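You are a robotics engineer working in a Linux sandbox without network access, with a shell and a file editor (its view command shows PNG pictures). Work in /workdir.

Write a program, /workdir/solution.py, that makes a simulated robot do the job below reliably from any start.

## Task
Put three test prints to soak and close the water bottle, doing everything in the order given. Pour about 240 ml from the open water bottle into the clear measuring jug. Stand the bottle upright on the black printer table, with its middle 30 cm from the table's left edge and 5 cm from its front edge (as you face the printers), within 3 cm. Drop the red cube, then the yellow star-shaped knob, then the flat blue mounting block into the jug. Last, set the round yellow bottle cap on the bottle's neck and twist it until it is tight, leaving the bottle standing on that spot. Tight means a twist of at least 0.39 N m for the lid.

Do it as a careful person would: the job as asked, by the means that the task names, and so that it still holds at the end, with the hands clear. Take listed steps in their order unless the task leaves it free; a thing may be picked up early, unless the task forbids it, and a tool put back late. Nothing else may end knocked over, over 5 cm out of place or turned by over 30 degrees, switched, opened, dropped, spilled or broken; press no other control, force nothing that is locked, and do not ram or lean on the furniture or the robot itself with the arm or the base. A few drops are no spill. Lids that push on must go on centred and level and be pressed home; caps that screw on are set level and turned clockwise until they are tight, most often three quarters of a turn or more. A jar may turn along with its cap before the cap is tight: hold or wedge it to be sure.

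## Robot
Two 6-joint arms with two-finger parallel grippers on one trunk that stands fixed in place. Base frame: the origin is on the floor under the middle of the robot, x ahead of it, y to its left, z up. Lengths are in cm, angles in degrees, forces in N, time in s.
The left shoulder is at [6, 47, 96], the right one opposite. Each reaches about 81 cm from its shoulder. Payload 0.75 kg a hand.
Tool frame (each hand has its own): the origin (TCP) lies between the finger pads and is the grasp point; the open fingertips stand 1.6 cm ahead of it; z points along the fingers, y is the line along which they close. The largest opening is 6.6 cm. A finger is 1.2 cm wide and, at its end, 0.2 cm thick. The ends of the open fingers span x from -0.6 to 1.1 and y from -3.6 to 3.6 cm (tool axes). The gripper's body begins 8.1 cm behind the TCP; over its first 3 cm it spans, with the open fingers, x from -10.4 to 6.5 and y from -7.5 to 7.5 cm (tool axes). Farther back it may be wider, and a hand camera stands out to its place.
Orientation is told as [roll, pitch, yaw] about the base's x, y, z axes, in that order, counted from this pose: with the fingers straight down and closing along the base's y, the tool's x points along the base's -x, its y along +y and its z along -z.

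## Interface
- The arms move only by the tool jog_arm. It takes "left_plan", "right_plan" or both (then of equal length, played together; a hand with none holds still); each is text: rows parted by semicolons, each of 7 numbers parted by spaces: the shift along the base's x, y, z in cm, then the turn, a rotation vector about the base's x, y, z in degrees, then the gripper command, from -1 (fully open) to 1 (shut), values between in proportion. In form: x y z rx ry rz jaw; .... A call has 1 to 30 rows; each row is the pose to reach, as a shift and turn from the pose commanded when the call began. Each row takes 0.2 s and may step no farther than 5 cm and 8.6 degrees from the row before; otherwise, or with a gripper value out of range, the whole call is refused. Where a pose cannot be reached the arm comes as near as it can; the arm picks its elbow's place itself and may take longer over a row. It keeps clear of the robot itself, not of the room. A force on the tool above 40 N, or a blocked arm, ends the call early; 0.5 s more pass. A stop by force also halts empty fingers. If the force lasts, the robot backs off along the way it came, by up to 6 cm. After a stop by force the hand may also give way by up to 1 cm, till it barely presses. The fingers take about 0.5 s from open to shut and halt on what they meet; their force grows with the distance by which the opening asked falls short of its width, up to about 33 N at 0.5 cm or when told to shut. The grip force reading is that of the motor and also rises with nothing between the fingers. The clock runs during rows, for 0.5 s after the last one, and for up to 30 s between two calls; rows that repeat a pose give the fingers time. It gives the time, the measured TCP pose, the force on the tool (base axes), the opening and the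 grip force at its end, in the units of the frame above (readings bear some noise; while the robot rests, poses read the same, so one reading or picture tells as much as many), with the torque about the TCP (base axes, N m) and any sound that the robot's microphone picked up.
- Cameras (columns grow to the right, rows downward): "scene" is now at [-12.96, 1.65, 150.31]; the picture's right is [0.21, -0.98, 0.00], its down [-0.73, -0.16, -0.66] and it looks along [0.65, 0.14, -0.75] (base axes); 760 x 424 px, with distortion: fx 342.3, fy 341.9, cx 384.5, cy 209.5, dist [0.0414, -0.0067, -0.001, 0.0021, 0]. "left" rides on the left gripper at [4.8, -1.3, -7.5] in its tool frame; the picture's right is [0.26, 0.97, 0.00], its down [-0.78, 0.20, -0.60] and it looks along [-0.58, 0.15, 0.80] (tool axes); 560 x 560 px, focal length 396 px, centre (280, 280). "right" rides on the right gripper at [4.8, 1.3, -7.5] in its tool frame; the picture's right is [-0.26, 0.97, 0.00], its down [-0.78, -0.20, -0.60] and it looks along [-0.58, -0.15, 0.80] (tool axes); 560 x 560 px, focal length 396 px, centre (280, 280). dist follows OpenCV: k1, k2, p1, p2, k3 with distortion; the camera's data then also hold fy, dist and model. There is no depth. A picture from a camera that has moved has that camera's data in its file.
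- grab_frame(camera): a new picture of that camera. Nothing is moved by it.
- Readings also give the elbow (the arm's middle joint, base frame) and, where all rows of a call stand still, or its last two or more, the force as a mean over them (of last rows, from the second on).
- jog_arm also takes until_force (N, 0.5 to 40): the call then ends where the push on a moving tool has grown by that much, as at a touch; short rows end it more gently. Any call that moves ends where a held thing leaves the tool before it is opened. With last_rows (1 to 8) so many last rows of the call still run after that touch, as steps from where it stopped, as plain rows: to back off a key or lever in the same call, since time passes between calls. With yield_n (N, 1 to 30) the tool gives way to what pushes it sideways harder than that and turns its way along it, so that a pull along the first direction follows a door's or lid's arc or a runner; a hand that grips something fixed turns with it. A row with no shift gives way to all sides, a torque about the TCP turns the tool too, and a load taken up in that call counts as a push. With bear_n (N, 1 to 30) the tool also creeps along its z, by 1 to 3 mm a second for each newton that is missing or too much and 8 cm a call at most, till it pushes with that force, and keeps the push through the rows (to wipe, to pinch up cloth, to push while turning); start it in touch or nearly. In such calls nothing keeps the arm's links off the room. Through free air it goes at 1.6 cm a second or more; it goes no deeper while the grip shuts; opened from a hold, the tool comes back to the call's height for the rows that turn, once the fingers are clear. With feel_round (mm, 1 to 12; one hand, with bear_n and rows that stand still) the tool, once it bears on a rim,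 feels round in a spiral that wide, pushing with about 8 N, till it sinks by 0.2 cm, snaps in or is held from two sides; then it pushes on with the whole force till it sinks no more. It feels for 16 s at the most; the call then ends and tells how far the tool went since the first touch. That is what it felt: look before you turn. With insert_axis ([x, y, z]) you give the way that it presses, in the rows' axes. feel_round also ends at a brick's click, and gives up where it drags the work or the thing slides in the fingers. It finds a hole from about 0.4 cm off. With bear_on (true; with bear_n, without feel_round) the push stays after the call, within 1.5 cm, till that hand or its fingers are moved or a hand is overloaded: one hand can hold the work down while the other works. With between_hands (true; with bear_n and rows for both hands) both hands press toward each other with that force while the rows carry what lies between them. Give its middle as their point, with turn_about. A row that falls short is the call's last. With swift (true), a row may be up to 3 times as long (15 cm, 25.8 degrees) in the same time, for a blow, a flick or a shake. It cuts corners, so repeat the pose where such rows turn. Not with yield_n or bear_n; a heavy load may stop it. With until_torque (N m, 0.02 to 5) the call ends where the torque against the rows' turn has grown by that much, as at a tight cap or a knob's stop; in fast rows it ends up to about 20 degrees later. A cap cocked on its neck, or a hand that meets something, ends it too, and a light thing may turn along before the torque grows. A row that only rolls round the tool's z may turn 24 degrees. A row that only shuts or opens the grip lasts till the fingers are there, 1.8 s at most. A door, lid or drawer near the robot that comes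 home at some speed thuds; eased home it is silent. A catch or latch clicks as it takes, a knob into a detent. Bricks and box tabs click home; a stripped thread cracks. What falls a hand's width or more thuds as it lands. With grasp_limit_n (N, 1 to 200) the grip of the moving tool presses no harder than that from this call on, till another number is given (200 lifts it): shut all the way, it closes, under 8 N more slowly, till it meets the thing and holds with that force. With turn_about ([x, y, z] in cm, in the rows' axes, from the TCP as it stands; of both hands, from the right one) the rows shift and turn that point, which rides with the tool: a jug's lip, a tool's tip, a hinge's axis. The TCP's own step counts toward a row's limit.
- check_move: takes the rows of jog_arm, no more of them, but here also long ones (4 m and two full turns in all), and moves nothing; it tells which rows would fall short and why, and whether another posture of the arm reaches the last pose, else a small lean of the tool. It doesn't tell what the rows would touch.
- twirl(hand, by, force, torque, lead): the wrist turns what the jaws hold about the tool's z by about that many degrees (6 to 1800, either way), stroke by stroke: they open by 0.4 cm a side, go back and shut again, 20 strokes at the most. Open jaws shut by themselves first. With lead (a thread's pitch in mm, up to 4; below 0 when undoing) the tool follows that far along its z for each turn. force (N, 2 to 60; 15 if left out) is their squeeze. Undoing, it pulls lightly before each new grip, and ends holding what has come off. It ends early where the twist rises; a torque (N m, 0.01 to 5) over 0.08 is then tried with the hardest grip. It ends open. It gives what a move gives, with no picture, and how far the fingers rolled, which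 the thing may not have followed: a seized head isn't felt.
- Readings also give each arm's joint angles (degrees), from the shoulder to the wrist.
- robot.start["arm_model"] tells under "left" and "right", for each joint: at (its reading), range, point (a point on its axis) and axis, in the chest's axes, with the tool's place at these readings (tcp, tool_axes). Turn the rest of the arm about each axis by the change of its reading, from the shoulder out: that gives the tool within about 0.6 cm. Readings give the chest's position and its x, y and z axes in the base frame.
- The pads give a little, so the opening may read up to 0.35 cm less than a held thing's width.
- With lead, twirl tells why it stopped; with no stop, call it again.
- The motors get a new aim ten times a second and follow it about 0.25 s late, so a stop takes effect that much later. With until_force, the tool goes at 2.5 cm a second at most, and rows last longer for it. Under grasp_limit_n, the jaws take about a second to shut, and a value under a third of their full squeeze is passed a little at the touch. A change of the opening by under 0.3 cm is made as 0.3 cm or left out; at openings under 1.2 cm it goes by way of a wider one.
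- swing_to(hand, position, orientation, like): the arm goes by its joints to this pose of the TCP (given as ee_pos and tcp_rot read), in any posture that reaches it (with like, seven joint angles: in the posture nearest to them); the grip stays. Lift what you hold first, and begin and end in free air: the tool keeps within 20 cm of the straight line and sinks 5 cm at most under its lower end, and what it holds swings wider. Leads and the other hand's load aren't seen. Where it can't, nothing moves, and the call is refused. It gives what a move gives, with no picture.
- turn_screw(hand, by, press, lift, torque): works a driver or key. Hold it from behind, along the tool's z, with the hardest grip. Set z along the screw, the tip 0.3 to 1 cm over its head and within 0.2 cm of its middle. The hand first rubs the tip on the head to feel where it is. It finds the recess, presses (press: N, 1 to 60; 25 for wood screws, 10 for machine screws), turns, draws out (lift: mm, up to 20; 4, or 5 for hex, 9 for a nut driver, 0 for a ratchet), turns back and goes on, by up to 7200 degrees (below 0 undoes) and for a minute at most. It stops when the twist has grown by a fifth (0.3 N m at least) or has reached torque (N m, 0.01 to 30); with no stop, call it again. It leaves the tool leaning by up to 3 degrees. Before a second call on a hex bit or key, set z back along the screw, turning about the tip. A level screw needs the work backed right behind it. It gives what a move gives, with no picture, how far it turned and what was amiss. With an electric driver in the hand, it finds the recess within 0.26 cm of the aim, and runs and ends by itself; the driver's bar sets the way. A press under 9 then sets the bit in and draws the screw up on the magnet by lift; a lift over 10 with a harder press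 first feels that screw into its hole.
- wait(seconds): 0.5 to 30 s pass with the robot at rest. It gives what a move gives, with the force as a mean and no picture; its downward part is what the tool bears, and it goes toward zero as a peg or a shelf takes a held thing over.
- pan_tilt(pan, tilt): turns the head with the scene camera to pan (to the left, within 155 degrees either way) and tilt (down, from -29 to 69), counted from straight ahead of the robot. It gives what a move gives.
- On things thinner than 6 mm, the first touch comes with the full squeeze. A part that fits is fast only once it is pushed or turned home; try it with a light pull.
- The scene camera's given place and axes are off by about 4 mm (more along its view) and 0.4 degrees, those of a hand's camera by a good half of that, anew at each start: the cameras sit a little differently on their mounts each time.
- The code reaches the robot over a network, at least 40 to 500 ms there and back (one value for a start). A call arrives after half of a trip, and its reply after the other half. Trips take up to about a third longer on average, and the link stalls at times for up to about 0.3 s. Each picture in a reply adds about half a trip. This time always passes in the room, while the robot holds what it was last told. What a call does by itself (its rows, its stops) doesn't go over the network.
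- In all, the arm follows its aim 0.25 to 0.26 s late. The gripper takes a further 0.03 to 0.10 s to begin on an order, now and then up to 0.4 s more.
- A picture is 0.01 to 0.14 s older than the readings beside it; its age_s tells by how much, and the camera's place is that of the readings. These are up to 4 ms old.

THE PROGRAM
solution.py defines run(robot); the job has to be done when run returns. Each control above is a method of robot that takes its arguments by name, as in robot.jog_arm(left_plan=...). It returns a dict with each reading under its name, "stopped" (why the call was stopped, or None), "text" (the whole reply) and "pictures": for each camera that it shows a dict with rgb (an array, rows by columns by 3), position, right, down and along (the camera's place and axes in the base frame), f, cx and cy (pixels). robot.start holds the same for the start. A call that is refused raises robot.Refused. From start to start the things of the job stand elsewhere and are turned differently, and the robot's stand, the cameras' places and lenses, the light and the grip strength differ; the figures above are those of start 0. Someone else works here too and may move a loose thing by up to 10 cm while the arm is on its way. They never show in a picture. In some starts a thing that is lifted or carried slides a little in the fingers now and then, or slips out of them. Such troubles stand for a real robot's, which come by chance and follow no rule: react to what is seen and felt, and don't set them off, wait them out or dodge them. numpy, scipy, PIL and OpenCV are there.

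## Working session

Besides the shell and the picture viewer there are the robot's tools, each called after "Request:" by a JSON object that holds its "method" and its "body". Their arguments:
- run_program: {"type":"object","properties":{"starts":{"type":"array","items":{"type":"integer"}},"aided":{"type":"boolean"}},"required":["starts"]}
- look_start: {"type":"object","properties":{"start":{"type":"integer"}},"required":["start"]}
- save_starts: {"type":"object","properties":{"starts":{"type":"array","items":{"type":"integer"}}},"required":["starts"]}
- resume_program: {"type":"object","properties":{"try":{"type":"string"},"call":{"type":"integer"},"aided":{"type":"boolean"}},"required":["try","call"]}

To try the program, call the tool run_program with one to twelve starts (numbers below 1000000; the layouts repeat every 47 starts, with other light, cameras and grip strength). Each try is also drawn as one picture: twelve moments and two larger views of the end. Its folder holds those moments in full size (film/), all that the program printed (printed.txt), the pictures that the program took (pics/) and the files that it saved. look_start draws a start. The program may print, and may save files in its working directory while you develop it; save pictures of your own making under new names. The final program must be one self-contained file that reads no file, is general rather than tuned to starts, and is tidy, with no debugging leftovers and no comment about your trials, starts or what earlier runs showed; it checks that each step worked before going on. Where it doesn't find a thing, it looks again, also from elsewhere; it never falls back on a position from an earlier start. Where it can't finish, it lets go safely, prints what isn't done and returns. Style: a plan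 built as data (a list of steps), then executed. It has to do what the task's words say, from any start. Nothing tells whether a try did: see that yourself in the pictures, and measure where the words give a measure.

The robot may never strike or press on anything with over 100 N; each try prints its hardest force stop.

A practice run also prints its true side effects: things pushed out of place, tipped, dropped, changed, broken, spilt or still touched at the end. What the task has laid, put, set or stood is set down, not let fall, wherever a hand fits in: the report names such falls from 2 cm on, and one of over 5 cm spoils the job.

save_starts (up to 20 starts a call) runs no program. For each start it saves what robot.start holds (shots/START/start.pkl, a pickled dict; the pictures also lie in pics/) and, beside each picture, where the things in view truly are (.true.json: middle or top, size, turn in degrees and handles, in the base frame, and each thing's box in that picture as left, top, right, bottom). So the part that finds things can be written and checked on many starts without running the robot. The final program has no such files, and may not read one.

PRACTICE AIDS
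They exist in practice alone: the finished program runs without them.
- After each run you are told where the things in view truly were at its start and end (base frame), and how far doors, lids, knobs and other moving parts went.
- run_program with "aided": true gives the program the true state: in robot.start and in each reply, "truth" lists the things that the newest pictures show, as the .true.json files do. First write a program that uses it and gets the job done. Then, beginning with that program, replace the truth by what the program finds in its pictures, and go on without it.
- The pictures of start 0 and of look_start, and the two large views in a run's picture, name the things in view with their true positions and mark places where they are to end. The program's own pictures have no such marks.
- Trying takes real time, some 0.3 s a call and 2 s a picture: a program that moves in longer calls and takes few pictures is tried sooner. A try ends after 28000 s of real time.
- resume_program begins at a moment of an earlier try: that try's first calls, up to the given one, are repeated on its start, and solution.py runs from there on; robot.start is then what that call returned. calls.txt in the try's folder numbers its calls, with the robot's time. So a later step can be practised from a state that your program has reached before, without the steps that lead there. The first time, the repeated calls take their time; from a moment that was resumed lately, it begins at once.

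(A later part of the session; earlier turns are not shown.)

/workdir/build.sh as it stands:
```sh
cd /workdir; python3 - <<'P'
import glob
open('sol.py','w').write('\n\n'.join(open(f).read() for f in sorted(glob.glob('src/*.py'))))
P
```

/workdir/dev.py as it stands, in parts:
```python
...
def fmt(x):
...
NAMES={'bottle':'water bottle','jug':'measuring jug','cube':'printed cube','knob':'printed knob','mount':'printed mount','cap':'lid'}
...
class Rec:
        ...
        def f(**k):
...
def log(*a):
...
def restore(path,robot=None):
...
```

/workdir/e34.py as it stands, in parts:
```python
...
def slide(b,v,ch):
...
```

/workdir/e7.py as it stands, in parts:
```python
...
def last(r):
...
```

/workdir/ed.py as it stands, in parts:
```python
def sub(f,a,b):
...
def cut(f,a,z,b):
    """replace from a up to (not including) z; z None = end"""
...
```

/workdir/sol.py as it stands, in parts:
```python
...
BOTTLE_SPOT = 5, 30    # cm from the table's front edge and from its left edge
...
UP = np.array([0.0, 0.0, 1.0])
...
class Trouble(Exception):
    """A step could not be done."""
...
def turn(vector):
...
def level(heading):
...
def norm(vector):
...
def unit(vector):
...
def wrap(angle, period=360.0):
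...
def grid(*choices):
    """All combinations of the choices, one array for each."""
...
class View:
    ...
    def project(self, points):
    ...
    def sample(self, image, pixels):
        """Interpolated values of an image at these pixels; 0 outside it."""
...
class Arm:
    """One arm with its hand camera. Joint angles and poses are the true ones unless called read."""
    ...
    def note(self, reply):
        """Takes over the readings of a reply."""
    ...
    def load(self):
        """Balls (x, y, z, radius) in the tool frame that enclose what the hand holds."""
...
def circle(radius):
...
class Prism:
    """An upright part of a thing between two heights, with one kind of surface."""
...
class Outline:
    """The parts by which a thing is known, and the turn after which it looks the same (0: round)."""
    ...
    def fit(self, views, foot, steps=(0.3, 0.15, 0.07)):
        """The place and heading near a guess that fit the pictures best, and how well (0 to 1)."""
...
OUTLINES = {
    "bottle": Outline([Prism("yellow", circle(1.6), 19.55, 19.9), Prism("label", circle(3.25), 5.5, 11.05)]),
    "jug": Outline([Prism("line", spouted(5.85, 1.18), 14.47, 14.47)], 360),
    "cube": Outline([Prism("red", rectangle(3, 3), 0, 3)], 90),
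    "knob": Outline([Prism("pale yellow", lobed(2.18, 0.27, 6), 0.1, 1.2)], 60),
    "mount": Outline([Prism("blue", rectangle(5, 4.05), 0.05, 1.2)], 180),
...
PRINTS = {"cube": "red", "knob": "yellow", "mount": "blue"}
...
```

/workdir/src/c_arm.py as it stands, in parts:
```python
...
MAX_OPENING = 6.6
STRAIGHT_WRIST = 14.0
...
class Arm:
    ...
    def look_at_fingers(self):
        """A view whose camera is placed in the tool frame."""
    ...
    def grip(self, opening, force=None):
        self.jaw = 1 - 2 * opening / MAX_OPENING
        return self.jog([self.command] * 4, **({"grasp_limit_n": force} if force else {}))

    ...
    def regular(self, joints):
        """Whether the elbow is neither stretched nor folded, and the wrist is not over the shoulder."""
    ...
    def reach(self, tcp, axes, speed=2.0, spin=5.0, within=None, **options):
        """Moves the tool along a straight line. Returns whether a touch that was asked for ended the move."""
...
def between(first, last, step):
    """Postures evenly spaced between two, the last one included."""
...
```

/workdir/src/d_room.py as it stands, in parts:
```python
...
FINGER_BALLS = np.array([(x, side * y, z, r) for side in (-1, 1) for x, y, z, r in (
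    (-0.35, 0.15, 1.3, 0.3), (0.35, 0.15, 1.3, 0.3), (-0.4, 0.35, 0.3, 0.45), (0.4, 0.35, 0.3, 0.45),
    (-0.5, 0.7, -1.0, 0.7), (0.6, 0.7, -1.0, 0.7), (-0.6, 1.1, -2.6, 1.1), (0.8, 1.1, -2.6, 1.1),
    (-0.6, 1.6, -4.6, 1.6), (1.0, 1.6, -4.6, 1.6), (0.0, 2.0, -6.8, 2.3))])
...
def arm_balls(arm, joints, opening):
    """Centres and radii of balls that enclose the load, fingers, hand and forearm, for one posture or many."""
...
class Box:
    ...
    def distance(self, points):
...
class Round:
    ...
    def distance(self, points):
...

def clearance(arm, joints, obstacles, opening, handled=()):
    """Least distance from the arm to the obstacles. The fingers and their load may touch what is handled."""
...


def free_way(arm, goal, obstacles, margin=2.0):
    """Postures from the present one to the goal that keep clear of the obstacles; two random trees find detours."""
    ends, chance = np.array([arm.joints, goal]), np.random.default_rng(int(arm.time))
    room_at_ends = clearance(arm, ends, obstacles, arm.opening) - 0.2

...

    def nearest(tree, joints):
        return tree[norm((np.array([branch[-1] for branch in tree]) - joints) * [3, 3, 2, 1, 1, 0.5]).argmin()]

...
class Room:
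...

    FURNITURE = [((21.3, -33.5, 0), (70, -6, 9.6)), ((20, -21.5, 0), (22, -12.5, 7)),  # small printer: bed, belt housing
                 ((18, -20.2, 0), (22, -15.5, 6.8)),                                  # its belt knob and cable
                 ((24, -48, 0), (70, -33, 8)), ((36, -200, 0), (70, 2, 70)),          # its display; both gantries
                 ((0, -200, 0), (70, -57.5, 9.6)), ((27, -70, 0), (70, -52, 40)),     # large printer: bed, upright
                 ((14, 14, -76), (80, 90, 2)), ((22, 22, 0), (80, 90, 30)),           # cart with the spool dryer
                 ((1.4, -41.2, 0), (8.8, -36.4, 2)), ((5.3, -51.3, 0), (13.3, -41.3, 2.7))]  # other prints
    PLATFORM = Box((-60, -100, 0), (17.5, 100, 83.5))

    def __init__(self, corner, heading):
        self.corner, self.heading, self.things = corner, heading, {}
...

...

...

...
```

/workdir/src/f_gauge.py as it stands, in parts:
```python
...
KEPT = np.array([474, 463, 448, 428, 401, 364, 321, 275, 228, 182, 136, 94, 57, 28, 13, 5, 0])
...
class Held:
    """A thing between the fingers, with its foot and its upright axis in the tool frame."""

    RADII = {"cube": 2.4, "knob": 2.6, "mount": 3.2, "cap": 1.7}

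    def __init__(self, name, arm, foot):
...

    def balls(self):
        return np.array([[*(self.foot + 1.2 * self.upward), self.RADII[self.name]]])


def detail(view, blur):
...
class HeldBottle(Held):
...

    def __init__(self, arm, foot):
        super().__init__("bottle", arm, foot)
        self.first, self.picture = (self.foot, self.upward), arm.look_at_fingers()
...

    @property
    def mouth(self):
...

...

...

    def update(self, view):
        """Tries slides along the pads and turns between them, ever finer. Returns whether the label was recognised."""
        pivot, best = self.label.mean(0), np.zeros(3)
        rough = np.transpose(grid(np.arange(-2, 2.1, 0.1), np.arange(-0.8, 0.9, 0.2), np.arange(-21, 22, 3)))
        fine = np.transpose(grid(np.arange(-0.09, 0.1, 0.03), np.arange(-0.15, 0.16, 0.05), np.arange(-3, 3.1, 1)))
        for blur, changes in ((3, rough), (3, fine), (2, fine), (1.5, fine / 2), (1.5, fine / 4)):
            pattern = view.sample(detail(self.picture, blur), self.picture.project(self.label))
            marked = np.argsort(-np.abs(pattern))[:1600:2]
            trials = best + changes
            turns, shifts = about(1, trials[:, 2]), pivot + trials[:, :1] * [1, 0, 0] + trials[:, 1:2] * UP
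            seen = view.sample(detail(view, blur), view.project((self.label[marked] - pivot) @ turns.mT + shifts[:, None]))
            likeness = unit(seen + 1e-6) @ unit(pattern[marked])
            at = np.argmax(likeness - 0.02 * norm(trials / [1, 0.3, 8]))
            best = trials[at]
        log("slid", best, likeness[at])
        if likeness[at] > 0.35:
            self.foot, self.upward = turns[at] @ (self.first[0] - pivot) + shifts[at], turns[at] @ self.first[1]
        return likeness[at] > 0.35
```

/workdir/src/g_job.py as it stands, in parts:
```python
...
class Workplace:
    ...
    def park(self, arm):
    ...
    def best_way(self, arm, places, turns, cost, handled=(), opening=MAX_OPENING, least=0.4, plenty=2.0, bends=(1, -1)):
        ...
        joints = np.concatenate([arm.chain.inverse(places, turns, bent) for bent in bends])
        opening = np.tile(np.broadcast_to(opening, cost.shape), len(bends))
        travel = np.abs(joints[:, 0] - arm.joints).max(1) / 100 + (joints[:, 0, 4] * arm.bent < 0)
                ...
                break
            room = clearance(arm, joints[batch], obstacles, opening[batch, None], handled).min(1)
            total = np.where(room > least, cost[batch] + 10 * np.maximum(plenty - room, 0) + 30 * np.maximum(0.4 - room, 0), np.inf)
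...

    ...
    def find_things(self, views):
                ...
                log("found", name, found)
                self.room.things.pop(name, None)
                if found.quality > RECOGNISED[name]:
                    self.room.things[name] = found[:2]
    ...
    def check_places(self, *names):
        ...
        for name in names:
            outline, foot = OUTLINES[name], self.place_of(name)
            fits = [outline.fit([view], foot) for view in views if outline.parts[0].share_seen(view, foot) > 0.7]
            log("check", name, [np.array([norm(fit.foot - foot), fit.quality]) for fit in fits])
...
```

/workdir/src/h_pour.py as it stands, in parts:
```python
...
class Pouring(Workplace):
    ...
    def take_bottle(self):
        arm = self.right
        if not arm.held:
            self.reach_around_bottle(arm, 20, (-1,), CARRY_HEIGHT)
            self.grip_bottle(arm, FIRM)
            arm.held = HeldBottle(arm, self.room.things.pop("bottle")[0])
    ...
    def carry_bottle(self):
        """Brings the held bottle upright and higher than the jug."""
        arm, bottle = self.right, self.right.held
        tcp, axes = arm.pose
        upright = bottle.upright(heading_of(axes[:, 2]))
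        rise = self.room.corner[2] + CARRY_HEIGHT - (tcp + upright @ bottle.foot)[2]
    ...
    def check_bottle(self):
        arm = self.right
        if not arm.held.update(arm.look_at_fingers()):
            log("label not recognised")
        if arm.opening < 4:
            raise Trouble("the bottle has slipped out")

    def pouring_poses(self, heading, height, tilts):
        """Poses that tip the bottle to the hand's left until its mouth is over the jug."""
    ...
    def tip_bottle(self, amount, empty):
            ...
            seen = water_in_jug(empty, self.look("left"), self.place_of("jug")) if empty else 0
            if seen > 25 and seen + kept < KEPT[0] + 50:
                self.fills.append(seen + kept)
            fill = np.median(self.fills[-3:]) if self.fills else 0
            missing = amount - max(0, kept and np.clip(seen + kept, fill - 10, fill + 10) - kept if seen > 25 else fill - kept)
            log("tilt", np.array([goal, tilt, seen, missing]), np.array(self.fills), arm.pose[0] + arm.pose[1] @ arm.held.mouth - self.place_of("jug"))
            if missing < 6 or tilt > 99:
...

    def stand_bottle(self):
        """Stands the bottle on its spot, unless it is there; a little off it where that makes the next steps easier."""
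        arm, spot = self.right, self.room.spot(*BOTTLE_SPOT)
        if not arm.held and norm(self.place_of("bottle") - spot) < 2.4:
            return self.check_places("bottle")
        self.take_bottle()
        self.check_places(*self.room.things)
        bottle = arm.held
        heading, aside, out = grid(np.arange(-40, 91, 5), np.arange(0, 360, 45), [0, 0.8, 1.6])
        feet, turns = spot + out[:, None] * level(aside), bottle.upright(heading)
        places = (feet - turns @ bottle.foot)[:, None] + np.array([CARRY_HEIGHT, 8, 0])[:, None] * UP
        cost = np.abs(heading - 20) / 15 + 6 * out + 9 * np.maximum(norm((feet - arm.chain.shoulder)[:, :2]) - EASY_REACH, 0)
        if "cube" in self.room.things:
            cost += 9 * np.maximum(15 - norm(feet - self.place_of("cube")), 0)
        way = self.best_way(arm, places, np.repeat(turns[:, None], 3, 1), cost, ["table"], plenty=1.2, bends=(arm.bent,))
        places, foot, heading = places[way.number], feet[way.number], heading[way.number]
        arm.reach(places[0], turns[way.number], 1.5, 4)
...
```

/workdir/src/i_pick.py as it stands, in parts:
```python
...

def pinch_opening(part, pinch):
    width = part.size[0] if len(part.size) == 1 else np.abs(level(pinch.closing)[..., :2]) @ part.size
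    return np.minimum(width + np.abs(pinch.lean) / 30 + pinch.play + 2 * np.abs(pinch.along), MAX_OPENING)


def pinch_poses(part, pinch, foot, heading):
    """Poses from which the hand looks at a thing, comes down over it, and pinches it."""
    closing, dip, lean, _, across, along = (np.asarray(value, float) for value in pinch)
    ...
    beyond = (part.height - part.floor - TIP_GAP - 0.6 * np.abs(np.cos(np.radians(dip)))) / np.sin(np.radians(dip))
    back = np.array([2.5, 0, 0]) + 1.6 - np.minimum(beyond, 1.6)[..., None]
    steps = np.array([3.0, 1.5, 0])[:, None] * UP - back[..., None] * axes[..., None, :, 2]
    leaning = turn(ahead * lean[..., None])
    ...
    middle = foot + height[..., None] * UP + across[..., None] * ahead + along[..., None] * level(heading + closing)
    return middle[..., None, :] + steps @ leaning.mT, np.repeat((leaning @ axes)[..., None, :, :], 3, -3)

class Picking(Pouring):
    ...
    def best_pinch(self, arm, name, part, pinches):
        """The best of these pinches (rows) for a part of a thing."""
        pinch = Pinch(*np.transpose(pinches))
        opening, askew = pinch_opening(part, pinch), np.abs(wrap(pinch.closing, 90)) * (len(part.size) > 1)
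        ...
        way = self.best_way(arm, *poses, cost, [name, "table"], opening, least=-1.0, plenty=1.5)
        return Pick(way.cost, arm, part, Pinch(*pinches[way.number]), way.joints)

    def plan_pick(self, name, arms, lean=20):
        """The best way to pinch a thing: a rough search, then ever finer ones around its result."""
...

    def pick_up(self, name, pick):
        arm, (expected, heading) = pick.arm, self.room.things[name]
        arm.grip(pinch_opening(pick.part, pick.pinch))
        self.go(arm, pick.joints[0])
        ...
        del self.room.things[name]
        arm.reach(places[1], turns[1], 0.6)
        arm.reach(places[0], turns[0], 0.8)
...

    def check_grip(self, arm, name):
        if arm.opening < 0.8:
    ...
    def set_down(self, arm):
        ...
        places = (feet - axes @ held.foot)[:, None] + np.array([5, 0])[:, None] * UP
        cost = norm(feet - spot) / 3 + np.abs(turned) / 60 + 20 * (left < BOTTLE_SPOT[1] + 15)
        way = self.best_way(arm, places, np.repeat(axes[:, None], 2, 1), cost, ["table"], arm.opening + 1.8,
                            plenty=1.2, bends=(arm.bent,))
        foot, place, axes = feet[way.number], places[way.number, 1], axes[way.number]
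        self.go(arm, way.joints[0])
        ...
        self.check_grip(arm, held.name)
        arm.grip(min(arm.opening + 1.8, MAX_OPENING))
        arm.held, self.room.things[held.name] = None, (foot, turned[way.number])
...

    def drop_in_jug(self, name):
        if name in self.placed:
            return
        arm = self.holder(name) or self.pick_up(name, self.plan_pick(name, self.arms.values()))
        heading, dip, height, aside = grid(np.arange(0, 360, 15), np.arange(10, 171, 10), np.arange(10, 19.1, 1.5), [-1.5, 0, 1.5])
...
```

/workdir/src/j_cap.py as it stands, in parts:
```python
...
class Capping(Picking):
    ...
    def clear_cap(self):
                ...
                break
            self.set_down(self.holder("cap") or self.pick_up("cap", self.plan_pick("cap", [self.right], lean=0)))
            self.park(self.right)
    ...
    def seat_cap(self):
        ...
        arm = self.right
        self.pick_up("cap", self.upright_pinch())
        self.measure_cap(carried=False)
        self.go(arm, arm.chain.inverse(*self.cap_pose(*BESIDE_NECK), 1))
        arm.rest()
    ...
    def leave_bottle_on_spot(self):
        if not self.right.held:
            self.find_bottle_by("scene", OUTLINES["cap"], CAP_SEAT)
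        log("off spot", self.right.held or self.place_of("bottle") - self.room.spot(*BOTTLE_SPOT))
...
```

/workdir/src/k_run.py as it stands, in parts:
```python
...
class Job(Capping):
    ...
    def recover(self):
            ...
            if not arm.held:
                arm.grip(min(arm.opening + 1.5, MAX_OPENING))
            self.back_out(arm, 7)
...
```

```bash
cd /workdir; cat > e39.py <<'P'
from dev import *
import sys,glob
# true place of held things in the tool frame
for run in sys.argv[1:]:
    L=pickle.load(open(f'runs/{run}/log.pkl','rb'))
    sts=sorted(glob.glob(f'runs/{run}/state*.pkl'),key=lambda f:int(f.split('state')[1][:-4]))
    J=restore(sts[0][5:]);print(run);last={}
    for i,(n,k,r) in enumerate(L):
        if 'right_ee_pos' not in r or not r.get('truth'):continue
        for arm in J.arms.values():
            if r[arm.name+'_finger_force']<8 or r[arm.name+'_width']<.8:continue
            arm.note(r);tcp,ax=arm.pose
            for t in r['truth']:
                if t['name'] in NAMES.values() and t['name']!='measuring jug':
                    p=(np.array(t['centre'])-tcp)@ax
                    if norm(p)<3.5:
                        key=t['name'],arm.name
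                        if key not in last or norm(last[key]-p)>.35:
                            print('  ',i,n,*key,p,'w',r[arm.name+'_width'],'z',t['centre'][2],'' if key in last else 'first');last[key]=p
P
python3 e39.py 040_start56 040_start71 040_start81 040_start58 040_start92
```

```text
040_start56
   69 jog_arm lid right [ 0.2 -0.2  1.2] w 3.05 z 76.7 first
   99 jog_arm water bottle right [-0.92 -0.34 -0.8 ] w 5.32 z 86.7 first
   111 jog_arm water bottle right [-0.46 -0.04 -0.87] w 5.31 z 95.3 
   140 jog_arm water bottle right [-0.56 -0.4  -1.12] w 5.22 z 103.8 
   175 jog_arm printed cube right [ 1.13 -0.01  1.2 ] w 2.95 z 77.8 first
   259 jog_arm printed knob right [-0.09 -0.44  1.03] w 4.5 z 77.3 first
   262 jog_arm printed knob right [-0.35 -0.39  1.39] w 4.21 z 83.9 
   271 wait printed knob right [-0.17 -0.38  1.78] w 4.16 z 89.9 
   314 jog_arm printed mount right [ 0.45 -0.07  0.81] w 3.98 z 77.0 first
   317 jog_arm printed mount right [-0.27  0.38  1.08] w 3.89 z 95.4 
   417 jog_arm lid right [0.26 0.26 1.11] w 3.05 z 99.8 
   429 jog_arm water bottle left [-1.15 -0.14 -0.99] w 5.15 z 86.7 first
   441 jog_arm lid right [-0.14  0.24  1.04] w 3.02 z 97.3 
   443 jog_arm lid right [ 0.14 -0.2   1.05] w 3.02 z 97.1 
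   444 jog_arm lid right [-0.33 -0.15  1.06] w 3.0 z 97.1 
040_start71
   66 jog_arm lid right [-0.   -0.15  1.46] w 3.08 z 76.7 first
   93 jog_arm water bottle right [-1.17 -0.1  -0.65] w 5.32 z 86.7 first
   105 jog_arm water bottle right [-0.56  0.   -1.1 ] w 5.25 z 95.1 
   134 jog_arm water bottle right [-0.43 -0.12 -1.66] w 5.11 z 103.6 
   169 jog_arm printed cube right [-0.02  0.09  0.57] w 3.85 z 77.6 first
   193 jog_arm printed knob right [ 0.8  -0.11  1.68] w 1.65 z 77.3 first
   217 jog_arm printed mount right [ 0.04 -0.14  0.97] w 3.92 z 77.0 first
   219 jog_arm printed mount right [ 0.09 -0.19  1.62] w 3.88 z 81.8 
   261 jog_arm lid right [-0.22 -0.09  1.06] w 3.04 z 76.7 
   265 jog_arm lid right [0.18 0.06 1.17] w 3.04 z 101.8 
   283 jog_arm water bottle left [-1.71  0.17 -0.95] w 5.18 z 86.7 first
   293 jog_arm lid right [0.06 0.15 0.72] w 3.01 z 97.3 
040_start81
   66 jog_arm lid right [-0.11  0.32  1.37] w 3.07 z 76.7 first
   93 jog_arm water bottle right [-0.67  0.37 -0.82] w 5.23 z 86.7 first
   105 jog_arm water bottle right [-1.05  0.35 -0.92] w 5.25 z 95.4 
   129 jog_arm water bottle right [-0.51  0.25 -1.1 ] w 5.12 z 94.3 
   130 jog_arm water bottle right [-0.1   0.36 -1.11] w 5.12 z 103.2 
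   165 jog_arm printed cube right [-0.49 -0.45  0.14] w 2.94 z 77.5 first
   167 jog_arm printed cube right [-0.85 -0.33  0.33] w 2.89 z 81.5 
   191 jog_arm printed knob right [0.33 0.21 1.65] w 1.64 z 77.3 first
   194 jog_arm printed knob right [-0.14  0.3   1.72] w 1.64 z 95.8 
   309 jog_arm printed mount right [-0.77  0.27  1.72] w 3.98 z 77.0 first
   312 jog_arm printed mount right [-0.83 -0.27  1.58] w 3.98 z 127.6 
   352 jog_arm lid right [-0.37 -0.13  1.4 ] w 3.02 z 122.1 
   361 jog_arm lid right [ 0.01 -0.36  1.22] w 3.02 z 97.4 
   364 jog_arm water bottle left [-1.36  0.13 -1.37] w 5.07 z 86.7 first
   373 jog_arm lid right [-0.05 -0.33  0.8 ] w 2.99 z 97.3 
   375 jog_arm lid right [-0.26  0.31  0.73] w 2.99 z 97.2 
   376 jog_arm lid right [0.25 0.16 0.79] w 2.99 z 97.0 
040_start58
   66 jog_arm lid right [-0.1  -0.26  1.76] w 3.03 z 76.7 first
   69 jog_arm lid right [-0.15  0.18  1.85] w 3.03 z 81.3 
   94 wait lid right [-0.14  0.57  1.74] w 3.03 z 76.7 
   113 jog_arm water bottle right [-1.3   0.37 -0.36] w 5.44 z 86.7 first
   125 jog_arm water bottle right [-1.45  0.06 -0.36] w 5.48 z 95.7 
   158 jog_arm water bottle right [-1.23  0.33 -0.3 ] w 5.44 z 104.5 
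   229 jog_arm printed cube left [-0.11  0.37  0.7 ] w 2.89 z 77.5 first
   252 jog_arm printed knob right [-0.57  0.38  1.05] w 4.51 z 77.3 first
   255 jog_arm printed knob right [-0.38  0.12  1.27] w 4.51 z 100.2 
   275 jog_arm printed mount right [0.45 0.41 1.1 ] w 3.89 z 77.0 first
   278 jog_arm printed mount right [0.2  0.02 1.42] w 3.89 z 95.4 
   313 jog_arm lid right [-0.55  0.43  1.13] w 3.07 z 76.7 
   317 jog_arm lid right [ 0.04 -0.24  1.64] w 3.07 z 126.4 
   318 jog_arm lid right [ 0.34 -0.06  1.43] w 3.07 z 100.5 
   331 jog_arm water bottle left [-1.06  0.48 -1.4 ] w 5.07 z 86.7 first
   340 jog_arm lid right [ 0.57 -0.05  0.71] w 3.03 z 97.3 
   342 jog_arm lid right [-0.52 -0.02  0.71] w 3.03 z 97.1 
   343 jog_arm lid right [-0.04  0.54  0.72] w 3.03 z 97.0 
040_start92
   66 jog_arm lid right [ 0.05 -0.22  1.48] w 3.06 z 76.7 first
   69 jog_arm lid right [ 0.12 -0.07  1.86] w 3.04 z 81.6 
   94 jog_arm water bottle right [-1.35 -0.19 -0.75] w 5.31 z 86.7 first
   114 jog_arm water bottle right [-1.13  0.14 -0.68] w 5.33 z 95.5 
   146 jog_arm water bottle right [-1.29 -0.2  -0.76] w 5.21 z 103.5 
   179 jog_arm printed cube right [-0.48  0.35  1.2 ] w 2.92 z 78.0 first
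   202 jog_arm printed knob right [-0.96  0.07  1.63] w 1.65 z 77.3 first
   205 jog_arm printed knob right [-0.75 -0.28  1.97] w 1.63 z 95.9 
   206 jog_arm printed knob right [-0.76  0.26  2.06] w 1.63 z 95.0 
   227 jog_arm printed mount right [ 0.4  -0.13  0.8 ] w 3.89 z 77.0 first
   263 jog_arm lid right [-0.18 -0.21  1.31] w 3.03 z 76.7 
   267 jog_arm lid right [0.15 0.06 1.34] w 3.03 z 102.7 
   282 jog_arm water bottle left [-1.8  -0.08 -0.71] w 5.17 z 86.7 first
   294 jog_arm lid right [0.04 0.19 0.8 ] w 2.98 z 97.3 
   296 jog_arm lid right [-0.11 -0.25  0.7 ] w 2.98 z 97.2 
   300 jog_arm lid right [-0.26  0.08  0.79] w 2.98 z 97.0 
```

```bash
cd /workdir; cat ed.py; cat mock.py; cp -r src src_040
```

```text
def sub(f,a,b):
    f='/workdir/src/'+f;s=open(f).read();assert s.count(a)==1,(f,a,s.count(a));open(f,'w').write(s.replace(a,b))
def cut(f,a,z,b):
    """replace from a up to (not including) z; z None = end"""
    f='/workdir/src/'+f;s=open(f).read();assert s.count(a)==1,(f,a,s.count(a));i=s.index(a);j=s.index(z,i+1) if z else len(s);open(f,'w').write(s[:i]+b+s[j:])
"""Kinematic dry run of the plan with perfect perception."""
import sol,pickle,json,sys,time,traceback,copy
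from sol import *
np.set_printoptions(precision=1,suppress=True,linewidth=220)
NAMES={'bottle':'water bottle','jug':'measuring jug','cube':'printed cube','knob':'printed knob','mount':'printed mount','cap':'lid'}
class Robot:
    class Refused(Exception):pass
    def __init__(s,start):s.start=start
    def pan_tilt(s,**k):pass
W={}
def jog(self,commands,**o):
    commands=np.array(commands)
    if not np.isfinite(commands).all():raise RuntimeError('nan command')
    W['calls']+=1+len(commands)//30;self.time+=.2*len(commands)+.7
    W['paths'].append((self.name,commands+self.errors[:6]))
    self.command=commands[-1].copy();self.read=commands[-1].copy()
    if 'until_torque' in o:
        W['tw']=W.get('tw',0)+1
        return W['tw']%2==0
    return False
def swing(self,j):self.command=j-self.errors[:6];self.read=self.command.copy();W['swings']+=1
def grip(self,opening,force=None):
    W['calls']+=1
    if opening==0:
        tcp=self.pose[0];J=W['job']
        self.opening=6.2 if abs(tcp[2]-76-GRIP_HEIGHT)<2 else 3.0
    else:self.opening=opening
Arm.jog=jog;Arm.swing=swing;Arm.grip=grip
Arm.rest=lambda s,seconds=.5:None
Arm.compensated=lambda s,path,share=1.:np.array(path)-s.errors[:6]
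Arm.look=Arm.look_at_fingers=lambda s:None
Workplace.look=lambda s,c:None
Workplace.check_places=lambda s,*a,**k:None
Workplace.find_things=lambda s,v:None
HeldBottle.update=lambda s,v:True
Outline.fit=lambda s,views,foot,steps=None:Found(foot,0.,1.)
sol.floats=lambda *a:True
def water(e,v,f):
    a=W['job'].right
    W['w']=max(W.get('w',0),W['fill']-np.interp(a.held.tilt(a.pose[1]),TILTS,KEPT));return W['w']
sol.water_in_jug=water
Workplace.look=lambda s,c:1
Capping.measure_cap=lambda s,*a,**k:None
Capping.tighten_cap=lambda s:True
def truth(s):
    T={}
    for c in['scene','left','right']:
        for t in json.load(open(f'/workdir/shots/{s}/pics/000_{c}.true.json'))['things']:T.setdefault(t['name'],t)
    room=Room(np.array(T['printer table']['top'])-[10,-17,0],0.)
    for n,m in NAMES.items():
        c=np.array(T[m]['centre'],float);c[2]=76
        if n=='jug':c-=1.45*level(T[m]['yaw'])
        room.things[n]=c,T[m]['yaw']
    return room
def dry(s,seed=0,edit=None,verbose=False,upto=99):
    rng=np.random.default_rng(s*100+seed)
    start=pickle.load(open(f'/workdir/shots/{s%47}/start.pkl','rb'))
    J=Job(Robot(start));W.clear();W.update(job=J,calls=0,swings=0,paths=[],fill=rng.uniform(340,460));out=[]
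    sol.print=lambda *a:out.append('!'+' '.join(map(str,a)))
    def log(*a):
        if a[0] in('pick','bottle','pour','stood','drop','down') or verbose and a[0] not in('view',):
            out.append(' '.join(f'{x:.1f}' if isinstance(x,(float,np.floating)) else ' '.join(str(x).split()) for x in a[:{'pick':4,'bottle':4,'pour':4,'stood':4,'drop':6,'down':3}.get(a[0],9)]))
    sol.log=log
    for a in J.arms.values():
        a.learn_mount(start);a.correct(rng.normal(size=len(ERROR_SPREAD))*ERROR_SPREAD*.7);J.park(a)
    J.room=truth(s%47)
    if edit:edit(J,rng)
    t=time.process_time();ok=True
    for words,step,args in PLAN[1:upto]:
        if not J.carry_out(step,args):out.append('FAILED '+words);ok=False;break
    return ok,out,time.process_time()-t,J
if __name__=='__main__':
    from multiprocessing import Pool
    Job.TRIES=1
    S=eval(sys.argv[1]);v=len(sys.argv)>2
    def f(s):
        try:ok,out,t,J=dry(s,s//47,verbose=v and sys.argv[2]=='vv')
        except Exception:return f'{s} CRASH '+traceback.format_exc()[-600:]
        return f"{s} {J.room.corner[:2]} {'ok' if ok else 'FAIL'} cpu {t:.0f} calls {W['calls']} sw {W['swings']} "+' | '.join(out if v else [o for o in out if o[0] in '!F'])
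    with Pool(2) as p:
        for r in p.imap(f,S):
            if v or "FAIL" in r or "CRASH" in r:print(r,flush=True)
```

```bash
cd /workdir; python3 - <<'P'
from ed import *
cut('d_room.py','def clearance(','def free_way','''def gaps(arm, joints, obstacles, opening, handled=()):
    """Distances from each of the arm's balls to each obstacle. The fingers and their load may touch what is handled."""
    centres, radii = arm_balls(arm, joints, opening)
    bodies_from = [(body, 0) for body in obstacles] + [(body, len(arm.load) + len(FINGER_BALLS)) for body in handled]
    return np.concatenate([body.distance(centres[..., first:, :]) - radii[first:] for body, first in bodies_from], -1)


def clearance(arm, joints, obstacles, opening, handled=()):
    return gaps(arm, joints, obstacles, opening, handled).min(-1)


''')
cut('d_room.py','    room_at_ends = ','    def nearest','''    gaps_at_ends = gaps(arm, ends, obstacles, arm.opening) - 0.2

    def keeps_room(path):
        """Near an end that is narrow, less room is enough; but no gap may close that is open there."""
        eased = (gaps_at_ends + 0.04 * np.abs(path[:, None] - ends).max(-1)[..., None]).min(1)
        needed = np.where(np.abs(path[:, 4]) < STRAIGHT_WRIST, 2.5 * margin, np.minimum(margin, eased.min(1)))
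        return (gaps(arm, path, obstacles, arm.opening) > np.maximum(needed[:, None], np.minimum(eased, 0.3))).all()

    def clear(first, last):
        path = between(first, last, 1.0)
        return arm.regular(path[np.abs(path - ends[0]).max(1) > 5]).all() and keeps_room(path[::8]) and keeps_room(path)

''')
cut('d_room.py','    FURNITURE = ','    PLATFORM','''    FURNITURE = [
        ((21, -33.5, 8.2), (70, -6, 9.6)), ((29, -36, 0), (70, 0, 8.2)),      # small printer: bed, base
        ((20, -22, 0), (70, -12.5, 8.2)), ((18, -20.2, 0), (22, -15.5, 6.8)),  # its rail, belt knob and cable
        ((24, -48, 0), (70, -33, 8)), ((36, -200, 0), (70, 2, 70)),           # its display; both gantries
        ((0, -200, 0), (70, -57.5, 9.6)), ((27, -70, 0), (70, -52, 40)),      # large printer: bed, upright
        ((14, 14, -76), (80, 90, 2)), ((22, 22, 0), (80, 90, 30)),            # cart with the spool dryer
        ((1.4, -41.2, 0), (8.8, -36.4, 2)), ((5.3, -51.3, 0), (13.3, -41.3, 2.7)),      # other prints
        ((17.2, -39.8, 0), (18.3, -38.4, 0.5)), ((21.8, -22.7, 0), (23.8, -21.2, 0.6))]  # scraps of filament
''')
sub('g_job.py','''        opening = np.tile(np.broadcast_to(opening, cost.shape), len(bends))''','''        opening = np.tile(np.broadcast_to(opening, places.shape[:2]), (len(bends), 1))''')
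sub('g_job.py','opening[batch, None]','opening[batch]')
sub('g_job.py','''                self.room.things.pop(name, None)
''','')
cut('f_gauge.py','''    def __init__(self, arm, foot):
        super().__init__("bottle"''','    @property','''    SLIDE = np.array([0.6, 0.02, 0.3, 2.5, 4, 1.5])    # a likely shift and turn in the tool frame

    def __init__(self, arm, foot):
        super().__init__("bottle", arm, foot)
        self.origin, self.first, self.slide = foot, (self.foot, self.upward), np.zeros(6)
        self.picture = arm.look_at_fingers()
        angle, height = grid(np.arange(-46, 47, 2), np.arange(6, 11.4, 0.07))
        facing = unit(np.cross(self.upward, np.cross(self.picture.place - self.foot, self.upward)))
        self.label = self.foot + height[:, None] * self.upward + 3.2 * turn(angle[:, None] * self.upward) @ facing

''')
cut('f_gauge.py','    def update(',None,'''    def update(self, view):
        """Tries slides and turns in the fingers, ever finer, and keeps the best if the label is recognised with it."""
        chance, best = np.random.default_rng(0), self.slide[None]
        for blur, spreads in ((6, (1.5, 1, 0.7, 0.5)), (3, (0.4, 0.3, 0.2, 0.15)), (1.5, (0.1, 0.07, 0.05, 0.03))):
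            pattern, image = view.sample(detail(self.picture, blur), view.project(self.label)), detail(view, blur)
            marked = np.argsort(-np.abs(pattern))[:2400:6]
            for spread in spreads:
                changes = spread * self.SLIDE * chance.normal(size=(1200, 6)) * (chance.random((1200, 6)) < 0.6)
                trials = np.vstack([self.slide, best, chance.choice(best, 1200) + changes])
                seen = view.sample(image, view.project(self.label[marked] @ turn(trials[:, 3:]).mT + trials[:, None, :3]))
                likeness = unit(seen + 1e-6) @ unit(pattern[marked])
                order = np.argsort(0.01 * norm((trials - self.slide) / self.SLIDE) - likeness)
                best = trials[order[:15]]
        log("slid", best[0], likeness[order[0]])
        if likeness[order[0]] > 0.35:
            self.slide, turned = best[0], turn(best[0, 3:])
            self.foot, self.upward = turned @ self.first[0] + self.slide[:3], turned @ self.first[1]
''')
sub('h_pour.py','''        if not arm.held.update(arm.look_at_fingers()):
            log("label not recognised")
        if arm.opening < 4:
            raise Trouble("the bottle has slipped out")
''','''        if arm.opening < 4:
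            raise Trouble("the bottle has slipped out")
        arm.held.update(arm.look_at_fingers())
''')
cut('h_pour.py','            if seen > 25 and seen + kept','            log("tilt"','''            if seen > 25 and seen + kept < KEPT[0] + 50:
                self.fills.append(seen + kept)
            fill = np.median(self.fills[-3:]) if self.fills else 0
            missing = amount - max(np.clip(seen + kept, fill - 10, fill + 10) - kept, 0)
''')
cut('h_pour.py','    def stand_bottle','        bottle = arm.held\n        heading, aside','''    def put_bottle(self, spot):
        """Stands the held bottle on a spot; a little off it where that makes the next steps easier."""
        arm = self.right
        self.check_places(*self.room.things)
''')
sub('h_pour.py','''        arm = self.right
        self.check_places(*self.room.things)
        bottle = arm.held
''','''        arm, bottle = self.right, self.right.held
        self.check_places(*self.room.things)
''')
# picking
cut('i_pick.py','def pinch_opening','def pinch_poses','''def pinch_opening(part, pinch):
    width = part.size[0] if len(part.size) == 1 else np.abs(level(pinch.closing)[..., :2]) @ part.size
    return width + np.abs(pinch.lean) / 30 + pinch.play + 2 * np.abs(pinch.along)


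''')
sub('i_pick.py','''"""Poses from which the hand looks at a thing, comes down over it, and pinches it."""''','''"""Poses in which the hand looks at a thing, is over it, is around it, and shuts on it."""''')
sub('i_pick.py','np.array([2.5, 0, 0]) + 1.6','np.array([2.5, 0, 0, 0]) + 1.6')
sub('i_pick.py','np.array([3.0, 1.5, 0])[:, None]','np.array([3.0, 1.5, 0, 0])[:, None]')
sub('i_pick.py','[..., None, :, :], 3, -3)','[..., None, :, :], 4, -3)')
cut('i_pick.py','        pinch = Pinch(*np.transpose(pinches))','        return Pick(way.cost','''        pinch, foot = Pinch(*np.transpose(pinches)), self.place_of(name)
        places, turns = pinch_poses(part, pinch, *self.room.things[name])
        opening, askew = pinch_opening(part, pinch), np.abs(wrap(pinch.closing, 90)) * (len(part.size) > 1)
        lifted = foot + Held.MIDDLE * UP + places[:, :2] - places[:, 2:]
        room = np.min([body.distance(lifted) for body in self.obstacles(arm, name, "table")], 0) - Held.RADII[name]
        cost = (part.cost + askew / 8 + np.abs(pinch.lean) / 3 + np.abs(pinch.dip - 90) / 20 + 5 * (1.8 - pinch.play)
                + 4 * np.abs(pinch.across) + 3 * np.abs(pinch.along) + 10 * np.maximum(opening - MAX_OPENING, 0)
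                + 5 * np.maximum(0.3 - room, 0).sum(1))
        openings = np.minimum(opening, MAX_OPENING)[:, None] - np.outer(pinch.play / 2 + 2 * np.abs(pinch.along), [0, 0, 0, 1])
        way = self.best_way(arm, places, turns, cost, [name, "table"], openings, least=-1.0, plenty=1.5)
''')
sub('i_pick.py','''        self.place_of(name)
        picks, chance''','''        self.place_of(name)
        picks, chance''')
cut('i_pick.py','    def pick_up(','        arm.grip(pinch_opening','''    def pinch(self, name, pick):
        """Shuts the fingers on a thing. Returns the places and the axes of the way back."""
        arm, (expected, heading) = pick.arm, self.room.things[name]
''')
cut('i_pick.py','        arm.reach(places[1], turns[1], 0.6)','    def check_grip','''        return places[1::-1], turns[0]

    def lift(self, arm, places, axes):
        for place in places:
            arm.reach(place, axes, 0.7)
        log("   opening", arm.opening)
        self.check_grip(arm, arm.held.name)

    def pick_up(self, name, arms, lean=20):
        """Returns the arm that holds the thing."""
        if not self.holder(name):
            pick = self.plan_pick(name, arms, lean)
            self.lift(pick.arm, *self.pinch(name, pick))
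        return self.holder(name)

''')
sub('i_pick.py','def plan_pick(self, name, arms, lean=20)','def plan_pick(self, name, arms, lean)')
sub('i_pick.py','arm = self.holder(name) or self.pick_up(name, self.plan_pick(name, self.arms.values()))','arm = self.pick_up(name, self.arms.values())')
sub('i_pick.py','''20 * (left < BOTTLE_SPOT[1] + 15)
''','''20 * (left < BOTTLE_SPOT[1] + 15)
        if held.name in PRINTS:
            cost += 20 * (norm(feet - spot) < 10)
''')
sub('i_pick.py','''    def drop_in_jug(''','''    def stand_bottle(self):
        """Stands the bottle on its spot, unless it is there. What lies in the way is set aside first."""
        spot = self.room.spot(*BOTTLE_SPOT)
        if not self.holder("bottle") and norm(self.place_of("bottle") - spot) < 2.4:
            return self.check_places("bottle")
        for name in PARTS:
            if self.holder(name) or (name in self.room.things and norm(self.place_of(name) - spot) < 6.3):
                if self.holder("bottle"):
                    self.put_bottle(self.right.held.origin)
                arm = self.pick_up(name, self.arms.values(), lean=0)
                self.set_down(arm)
                self.park(arm)
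        self.take_bottle()
        self.put_bottle(spot)

    def drop_in_jug(''')
sub('f_gauge.py','''    RADII = {"cube": 2.4, "knob": 2.6, "mount": 3.2, "cap": 1.7}
''','''    MIDDLE, RADII = 1.2, {"cube": 2.4, "knob": 2.6, "mount": 3.2, "cap": 1.7}
''')
sub('f_gauge.py','self.foot + 1.2 * self.upward','self.foot + self.MIDDLE * self.upward')
sub('c_arm.py','self.jaw = 1 - 2 * opening / MAX_OPENING','self.jaw = 1 - 2 * min(opening / MAX_OPENING, 1)')
sub('i_pick.py','arm.grip(min(arm.opening + 1.8, MAX_OPENING))','arm.grip(arm.opening + 1.8)')
sub('k_run.py','arm.grip(min(arm.opening + 1.5, MAX_OPENING))','arm.grip(arm.opening + 1.5)')
sub('j_cap.py','self.set_down(self.holder("cap") or self.pick_up("cap", self.plan_pick("cap", [self.right], lean=0)))','self.set_down(self.pick_up("cap", [self.right], lean=0))')
sub('j_cap.py','''        self.pick_up("cap", self.upright_pinch())
        self.measure_cap(carried=False)
''','''        way_back = self.pinch("cap", self.upright_pinch())
        self.measure_cap(carried=False)
        self.lift(arm, *way_back)
''')
P
sed -i 's/^Workplace.find_things=.*/Workplace.find_things=lambda s,v:None\nCapping.find_bottle_by=lambda s,*a:True/' mock.py
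sh build.sh; OMP_NUM_THREADS=1 python3 mock.py '[0,9,34,17]' v
python3 - <<'P'
from dev import *
for s in (47,56,57,58,67,71,81,92):
    V=pickle.load(open(f'runs/040_start{s}/V.pkl','rb'))
    v=[v for v in V if v.name=='scene'][-1];t=np.array(v.true['lid']['centre']);t[2]=76
    J=restore(sorted(__import__('glob').glob(f'runs/040_start{s}/state*.pkl'),key=lambda f:int(f.split('state')[1][:-4]))[-2][5:])
    print(s,J.place_of('bottle')-t,*[(lambda f:fmt((f.foot-t,f.quality)))(Outline([Prism('pale yellow',circle(1.6),lo,hi)]).fit([v],J.place_of('bottle'))) for lo,hi in((20.55,21.7),(19.6,21.4))],fmt((lambda f:(f.foot-t,f.quality))(OUTLINES['bottle'].fit([v],J.place_of('bottle')))))
P
```

```text
0 CRASH     step(self, *arguments)
    ~~~~^^^^^^^^^^^^^^^^^^
  File "/workdir/sol.py", line 1319, in pour
    self.take_bottle()
    ~~~~~~~~~~~~~~~~^^
  File "/workdir/sol.py", line 1259, in take_bottle
    arm.held = HeldBottle(arm, self.room.things.pop("bottle")[0])
               ~~~~~~~~~~^^^^^^^^^^^^^^^^^^^^^^^^^^^^^^^^^^^^^^^^
  File "/workdir/sol.py", line 995, in __init__
    facing = unit(np.cross(self.upward, np.cross(self.picture.place - self.foot, self.upward)))
                                                 ^^^^^^^^^^^^^^^^^^
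AttributeError: 'NoneType' object has no attribute 'place'

9 CRASH     step(self, *arguments)
    ~~~~^^^^^^^^^^^^^^^^^^
  File "/workdir/sol.py", line 1319, in pour
    self.take_bottle()
    ~~~~~~~~~~~~~~~~^^
  File "/workdir/sol.py", line 1259, in take_bottle
    arm.held = HeldBottle(arm, self.room.things.pop("bottle")[0])
               ~~~~~~~~~~^^^^^^^^^^^^^^^^^^^^^^^^^^^^^^^^^^^^^^^^
  File "/workdir/sol.py", line 995, in __init__
    facing = unit(np.cross(self.upward, np.cross(self.picture.place - self.foot, self.upward)))
                                                 ^^^^^^^^^^^^^^^^^^
AttributeError: 'NoneType' object has no attribute 'place'

34 CRASH     step(self, *arguments)
    ~~~~^^^^^^^^^^^^^^^^^^
  File "/workdir/sol.py", line 1319, in pour
    self.take_bottle()
    ~~~~~~~~~~~~~~~~^^
  File "/workdir/sol.py", line 1259, in take_bottle
    arm.held = HeldBottle(arm, self.room.things.pop("bottle")[0])
               ~~~~~~~~~~^^^^^^^^^^^^^^^^^^^^^^^^^^^^^^^^^^^^^^^^
  File "/workdir/sol.py", line 995, in __init__
    facing = unit(np.cross(self.upward, np.cross(self.picture.place - self.foot, self.upward)))
                                                 ^^^^^^^^^^^^^^^^^^
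AttributeError: 'NoneType' object has no attribute 'place'

17 CRASH     step(self, *arguments)
    ~~~~^^^^^^^^^^^^^^^^^^
  File "/workdir/sol.py", line 1319, in pour
    self.take_bottle()
    ~~~~~~~~~~~~~~~~^^
  File "/workdir/sol.py", line 1259, in take_bottle
    arm.held = HeldBottle(arm, self.room.things.pop("bottle")[0])
               ~~~~~~~~~~^^^^^^^^^^^^^^^^^^^^^^^^^^^^^^^^^^^^^^^^
  File "/workdir/sol.py", line 995, in __init__
    facing = unit(np.cross(self.upward, np.cross(self.picture.place - self.foot, self.upward)))
                                                 ^^^^^^^^^^^^^^^^^^
AttributeError: 'NoneType' object has no attribute 'place'

47 [-0.14 -0.2  -0.01] ([-1.32 -0.16 -0.01] 0.60) ([-0.5 -0.32 -0.01] 0.64) ([-0.43 -0.27 -0.01] 0.48)
56 [-0.01  0.06  0.03] ([-0.43 0.3 0.03] 0.63) ([-0.3 0.3 0.03] 0.69) ([-0.06 0.26 0.03] 0.42)
57 [-0.37  0.08 -0.06] ([-1.34 0.41 -0.06] 0.58) ([-0.59 0.1 -0.06] 0.65) ([-0.57 0.17 -0.06] 0.44)
58 [-0.44 -0.31  0.01] ([-1.44 0.21 0.01] 0.53) ([-0.89 -0.48 0.01] 0.56) ([-0.81 -0.45 0.01] 0.39)
67 [-0.06 -0.34  0.  ] ([-0.67 -0.36 0. ] 0.54) ([-0.44 -0.23 0. ] 0.57) ([-0.48 -0.13 0. ] 0.39)
71 [-0.08 -0.06 -0.04] ([-1.13 0.18 -0.04] 0.65) ([-0.33 -0.05 -0.04] 0.66) ([-0.22 -0.02 -0.04] 0.48)
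81 [ 0.26 -0.18  0.02] ([-1.17 -0.04 0.02] 0.45) ([-0.42 -0.43 0.02] 0.57) ([-0.35 -0.38 0.02] 0.40)
92 [-0.1  -0.09  0.  ] ([-1.16 0.82 0. ] 0.56) ([-0.46 0.19 0. ] 0.58) ([-0.38 0.23 0. ] 0.49)
```

```bash
cd /workdir; python3 - <<'P'
from ed import *
sub('j_cap.py','self.find_bottle_by("scene", OUTLINES["cap"], CAP_SEAT)','self.find_bottle_by("scene", OUTLINES["bottle"], 0)')
s=open('mock.py').read()
s=s.replace('Arm.look=Arm.look_at_fingers=lambda s:None','import types\nArm.look=Arm.look_at_fingers=lambda s:types.SimpleNamespace(place=s.mount[0])')
open('mock.py','w').write(s)
P
sh build.sh; OMP_NUM_THREADS=1 python3 mock.py '[0,9,34,17]' v
```

```text
0 [30. 20.] ok cpu 16 calls 130 sw 2 pick cap right [ 2.3 26.7 57.7 0. 1.8 0. 0. ] | down 19.0 45 | bottle 20 8 2.7 | pour 10 20.1 1.6 | stood 35 1.4 [ 0. -1.6 -0.5] | pick cube right [16.7 30. 51.9 -0. 1.8 -0.7 -0. ] | drop 45 60 13.0 0.0 1.2 | pick knob right [ 7.8 -42.8 101.1 -0. 1.8 0. 0. ] | drop 30 60 13.0 0.0 1.3 | pick mount right [11.7 97.2 80.3 0.6 1.8 0.7 0. ] | drop 90 60 13.0 0.0 1.2 | bottle -45 8 2.5 | pick cap right [ 0.7 10. 90. 0. 1.8 0. 0. ]
9 [25. 25.] ok cpu 13 calls 130 sw 4 pick cap right [ 1.3 75.3 77.8 0. 1.8 0. 0. ] | down 17.5 45 | bottle 35 8 2.3 | pour 10 20.1 1.6 | stood 60 1.4 [ 0. -1.6 -0.5] | pick cube right [ 9.8 115.4 71.1 -16.6 1.8 0. 0. ] | drop 90 50 14.5 0.0 2.1 | pick knob right [ 4.4 -36.5 94.6 0. 1.8 0. 0. ] | drop 60 60 13.0 0.0 1.4 | pick mount right [11.6 97.2 80.3 0.6 1.8 0.7 0. ] | drop 90 40 14.5 0.0 1.4 | bottle -60 14 1.8 | pick cap right [ 0.7 20. 90. 0. 1.8 0. 0. ]
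34 [30. 20.] ok cpu 12 calls 129 sw 2 pick cap right [ 1.4 49.8 75.2 0. 1.8 0. 0. ] | down 19.0 45 | bottle 40 8 2.1 | pour 10 20.1 1.6 | stood 35 1.4 [-0. -1.6 -0.5] | pick cube right [ 7.1 44.2 39.4 0. 1.8 -0.6 -0. ] | drop 30 60 13.0 0.0 1.3 | pick knob right [ 4.4 -20.2 93.5 -1.2 1.8 0. 0. ] | drop 60 70 11.5 0.0 1.1 | pick mount right [11.7 97.2 80.3 0.6 1.8 0.7 0. ] | drop 90 60 13.0 0.0 1.3 | bottle -45 8 2.2 | pick cap right [ 0.7 10. 90. 0. 1.8 0. 0. ]
17 [35. 25.] ok cpu 7 calls 127 sw 2 pick cap right [ 1.1 66.5 85.2 0. 1.8 0. 0. ] | down 17.5 45 | bottle 40 8 1.7 | pour 15 19.3 0.8 | stood 20 2.0 [-1.1 -1.1 -0.5] | pick cube left [ 2.2 -118.9 117.1 0. 1.8 0. 0. ] | drop 285 100 11.5 0.0 1.4 | pick knob right [ 2.8 90. 53.3 0. 1.8 0. 0. ] | drop 75 30 14.5 0.0 1.1 | pick mount right [13. 90. 80.3 -8.1 1.8 0. 0. ] | drop 75 30 16.0 0.0 1.7 | bottle -40 8 3.5 | pick cap right [ 0.8 10. 90. 0. 1.8 0. 0. ]
```

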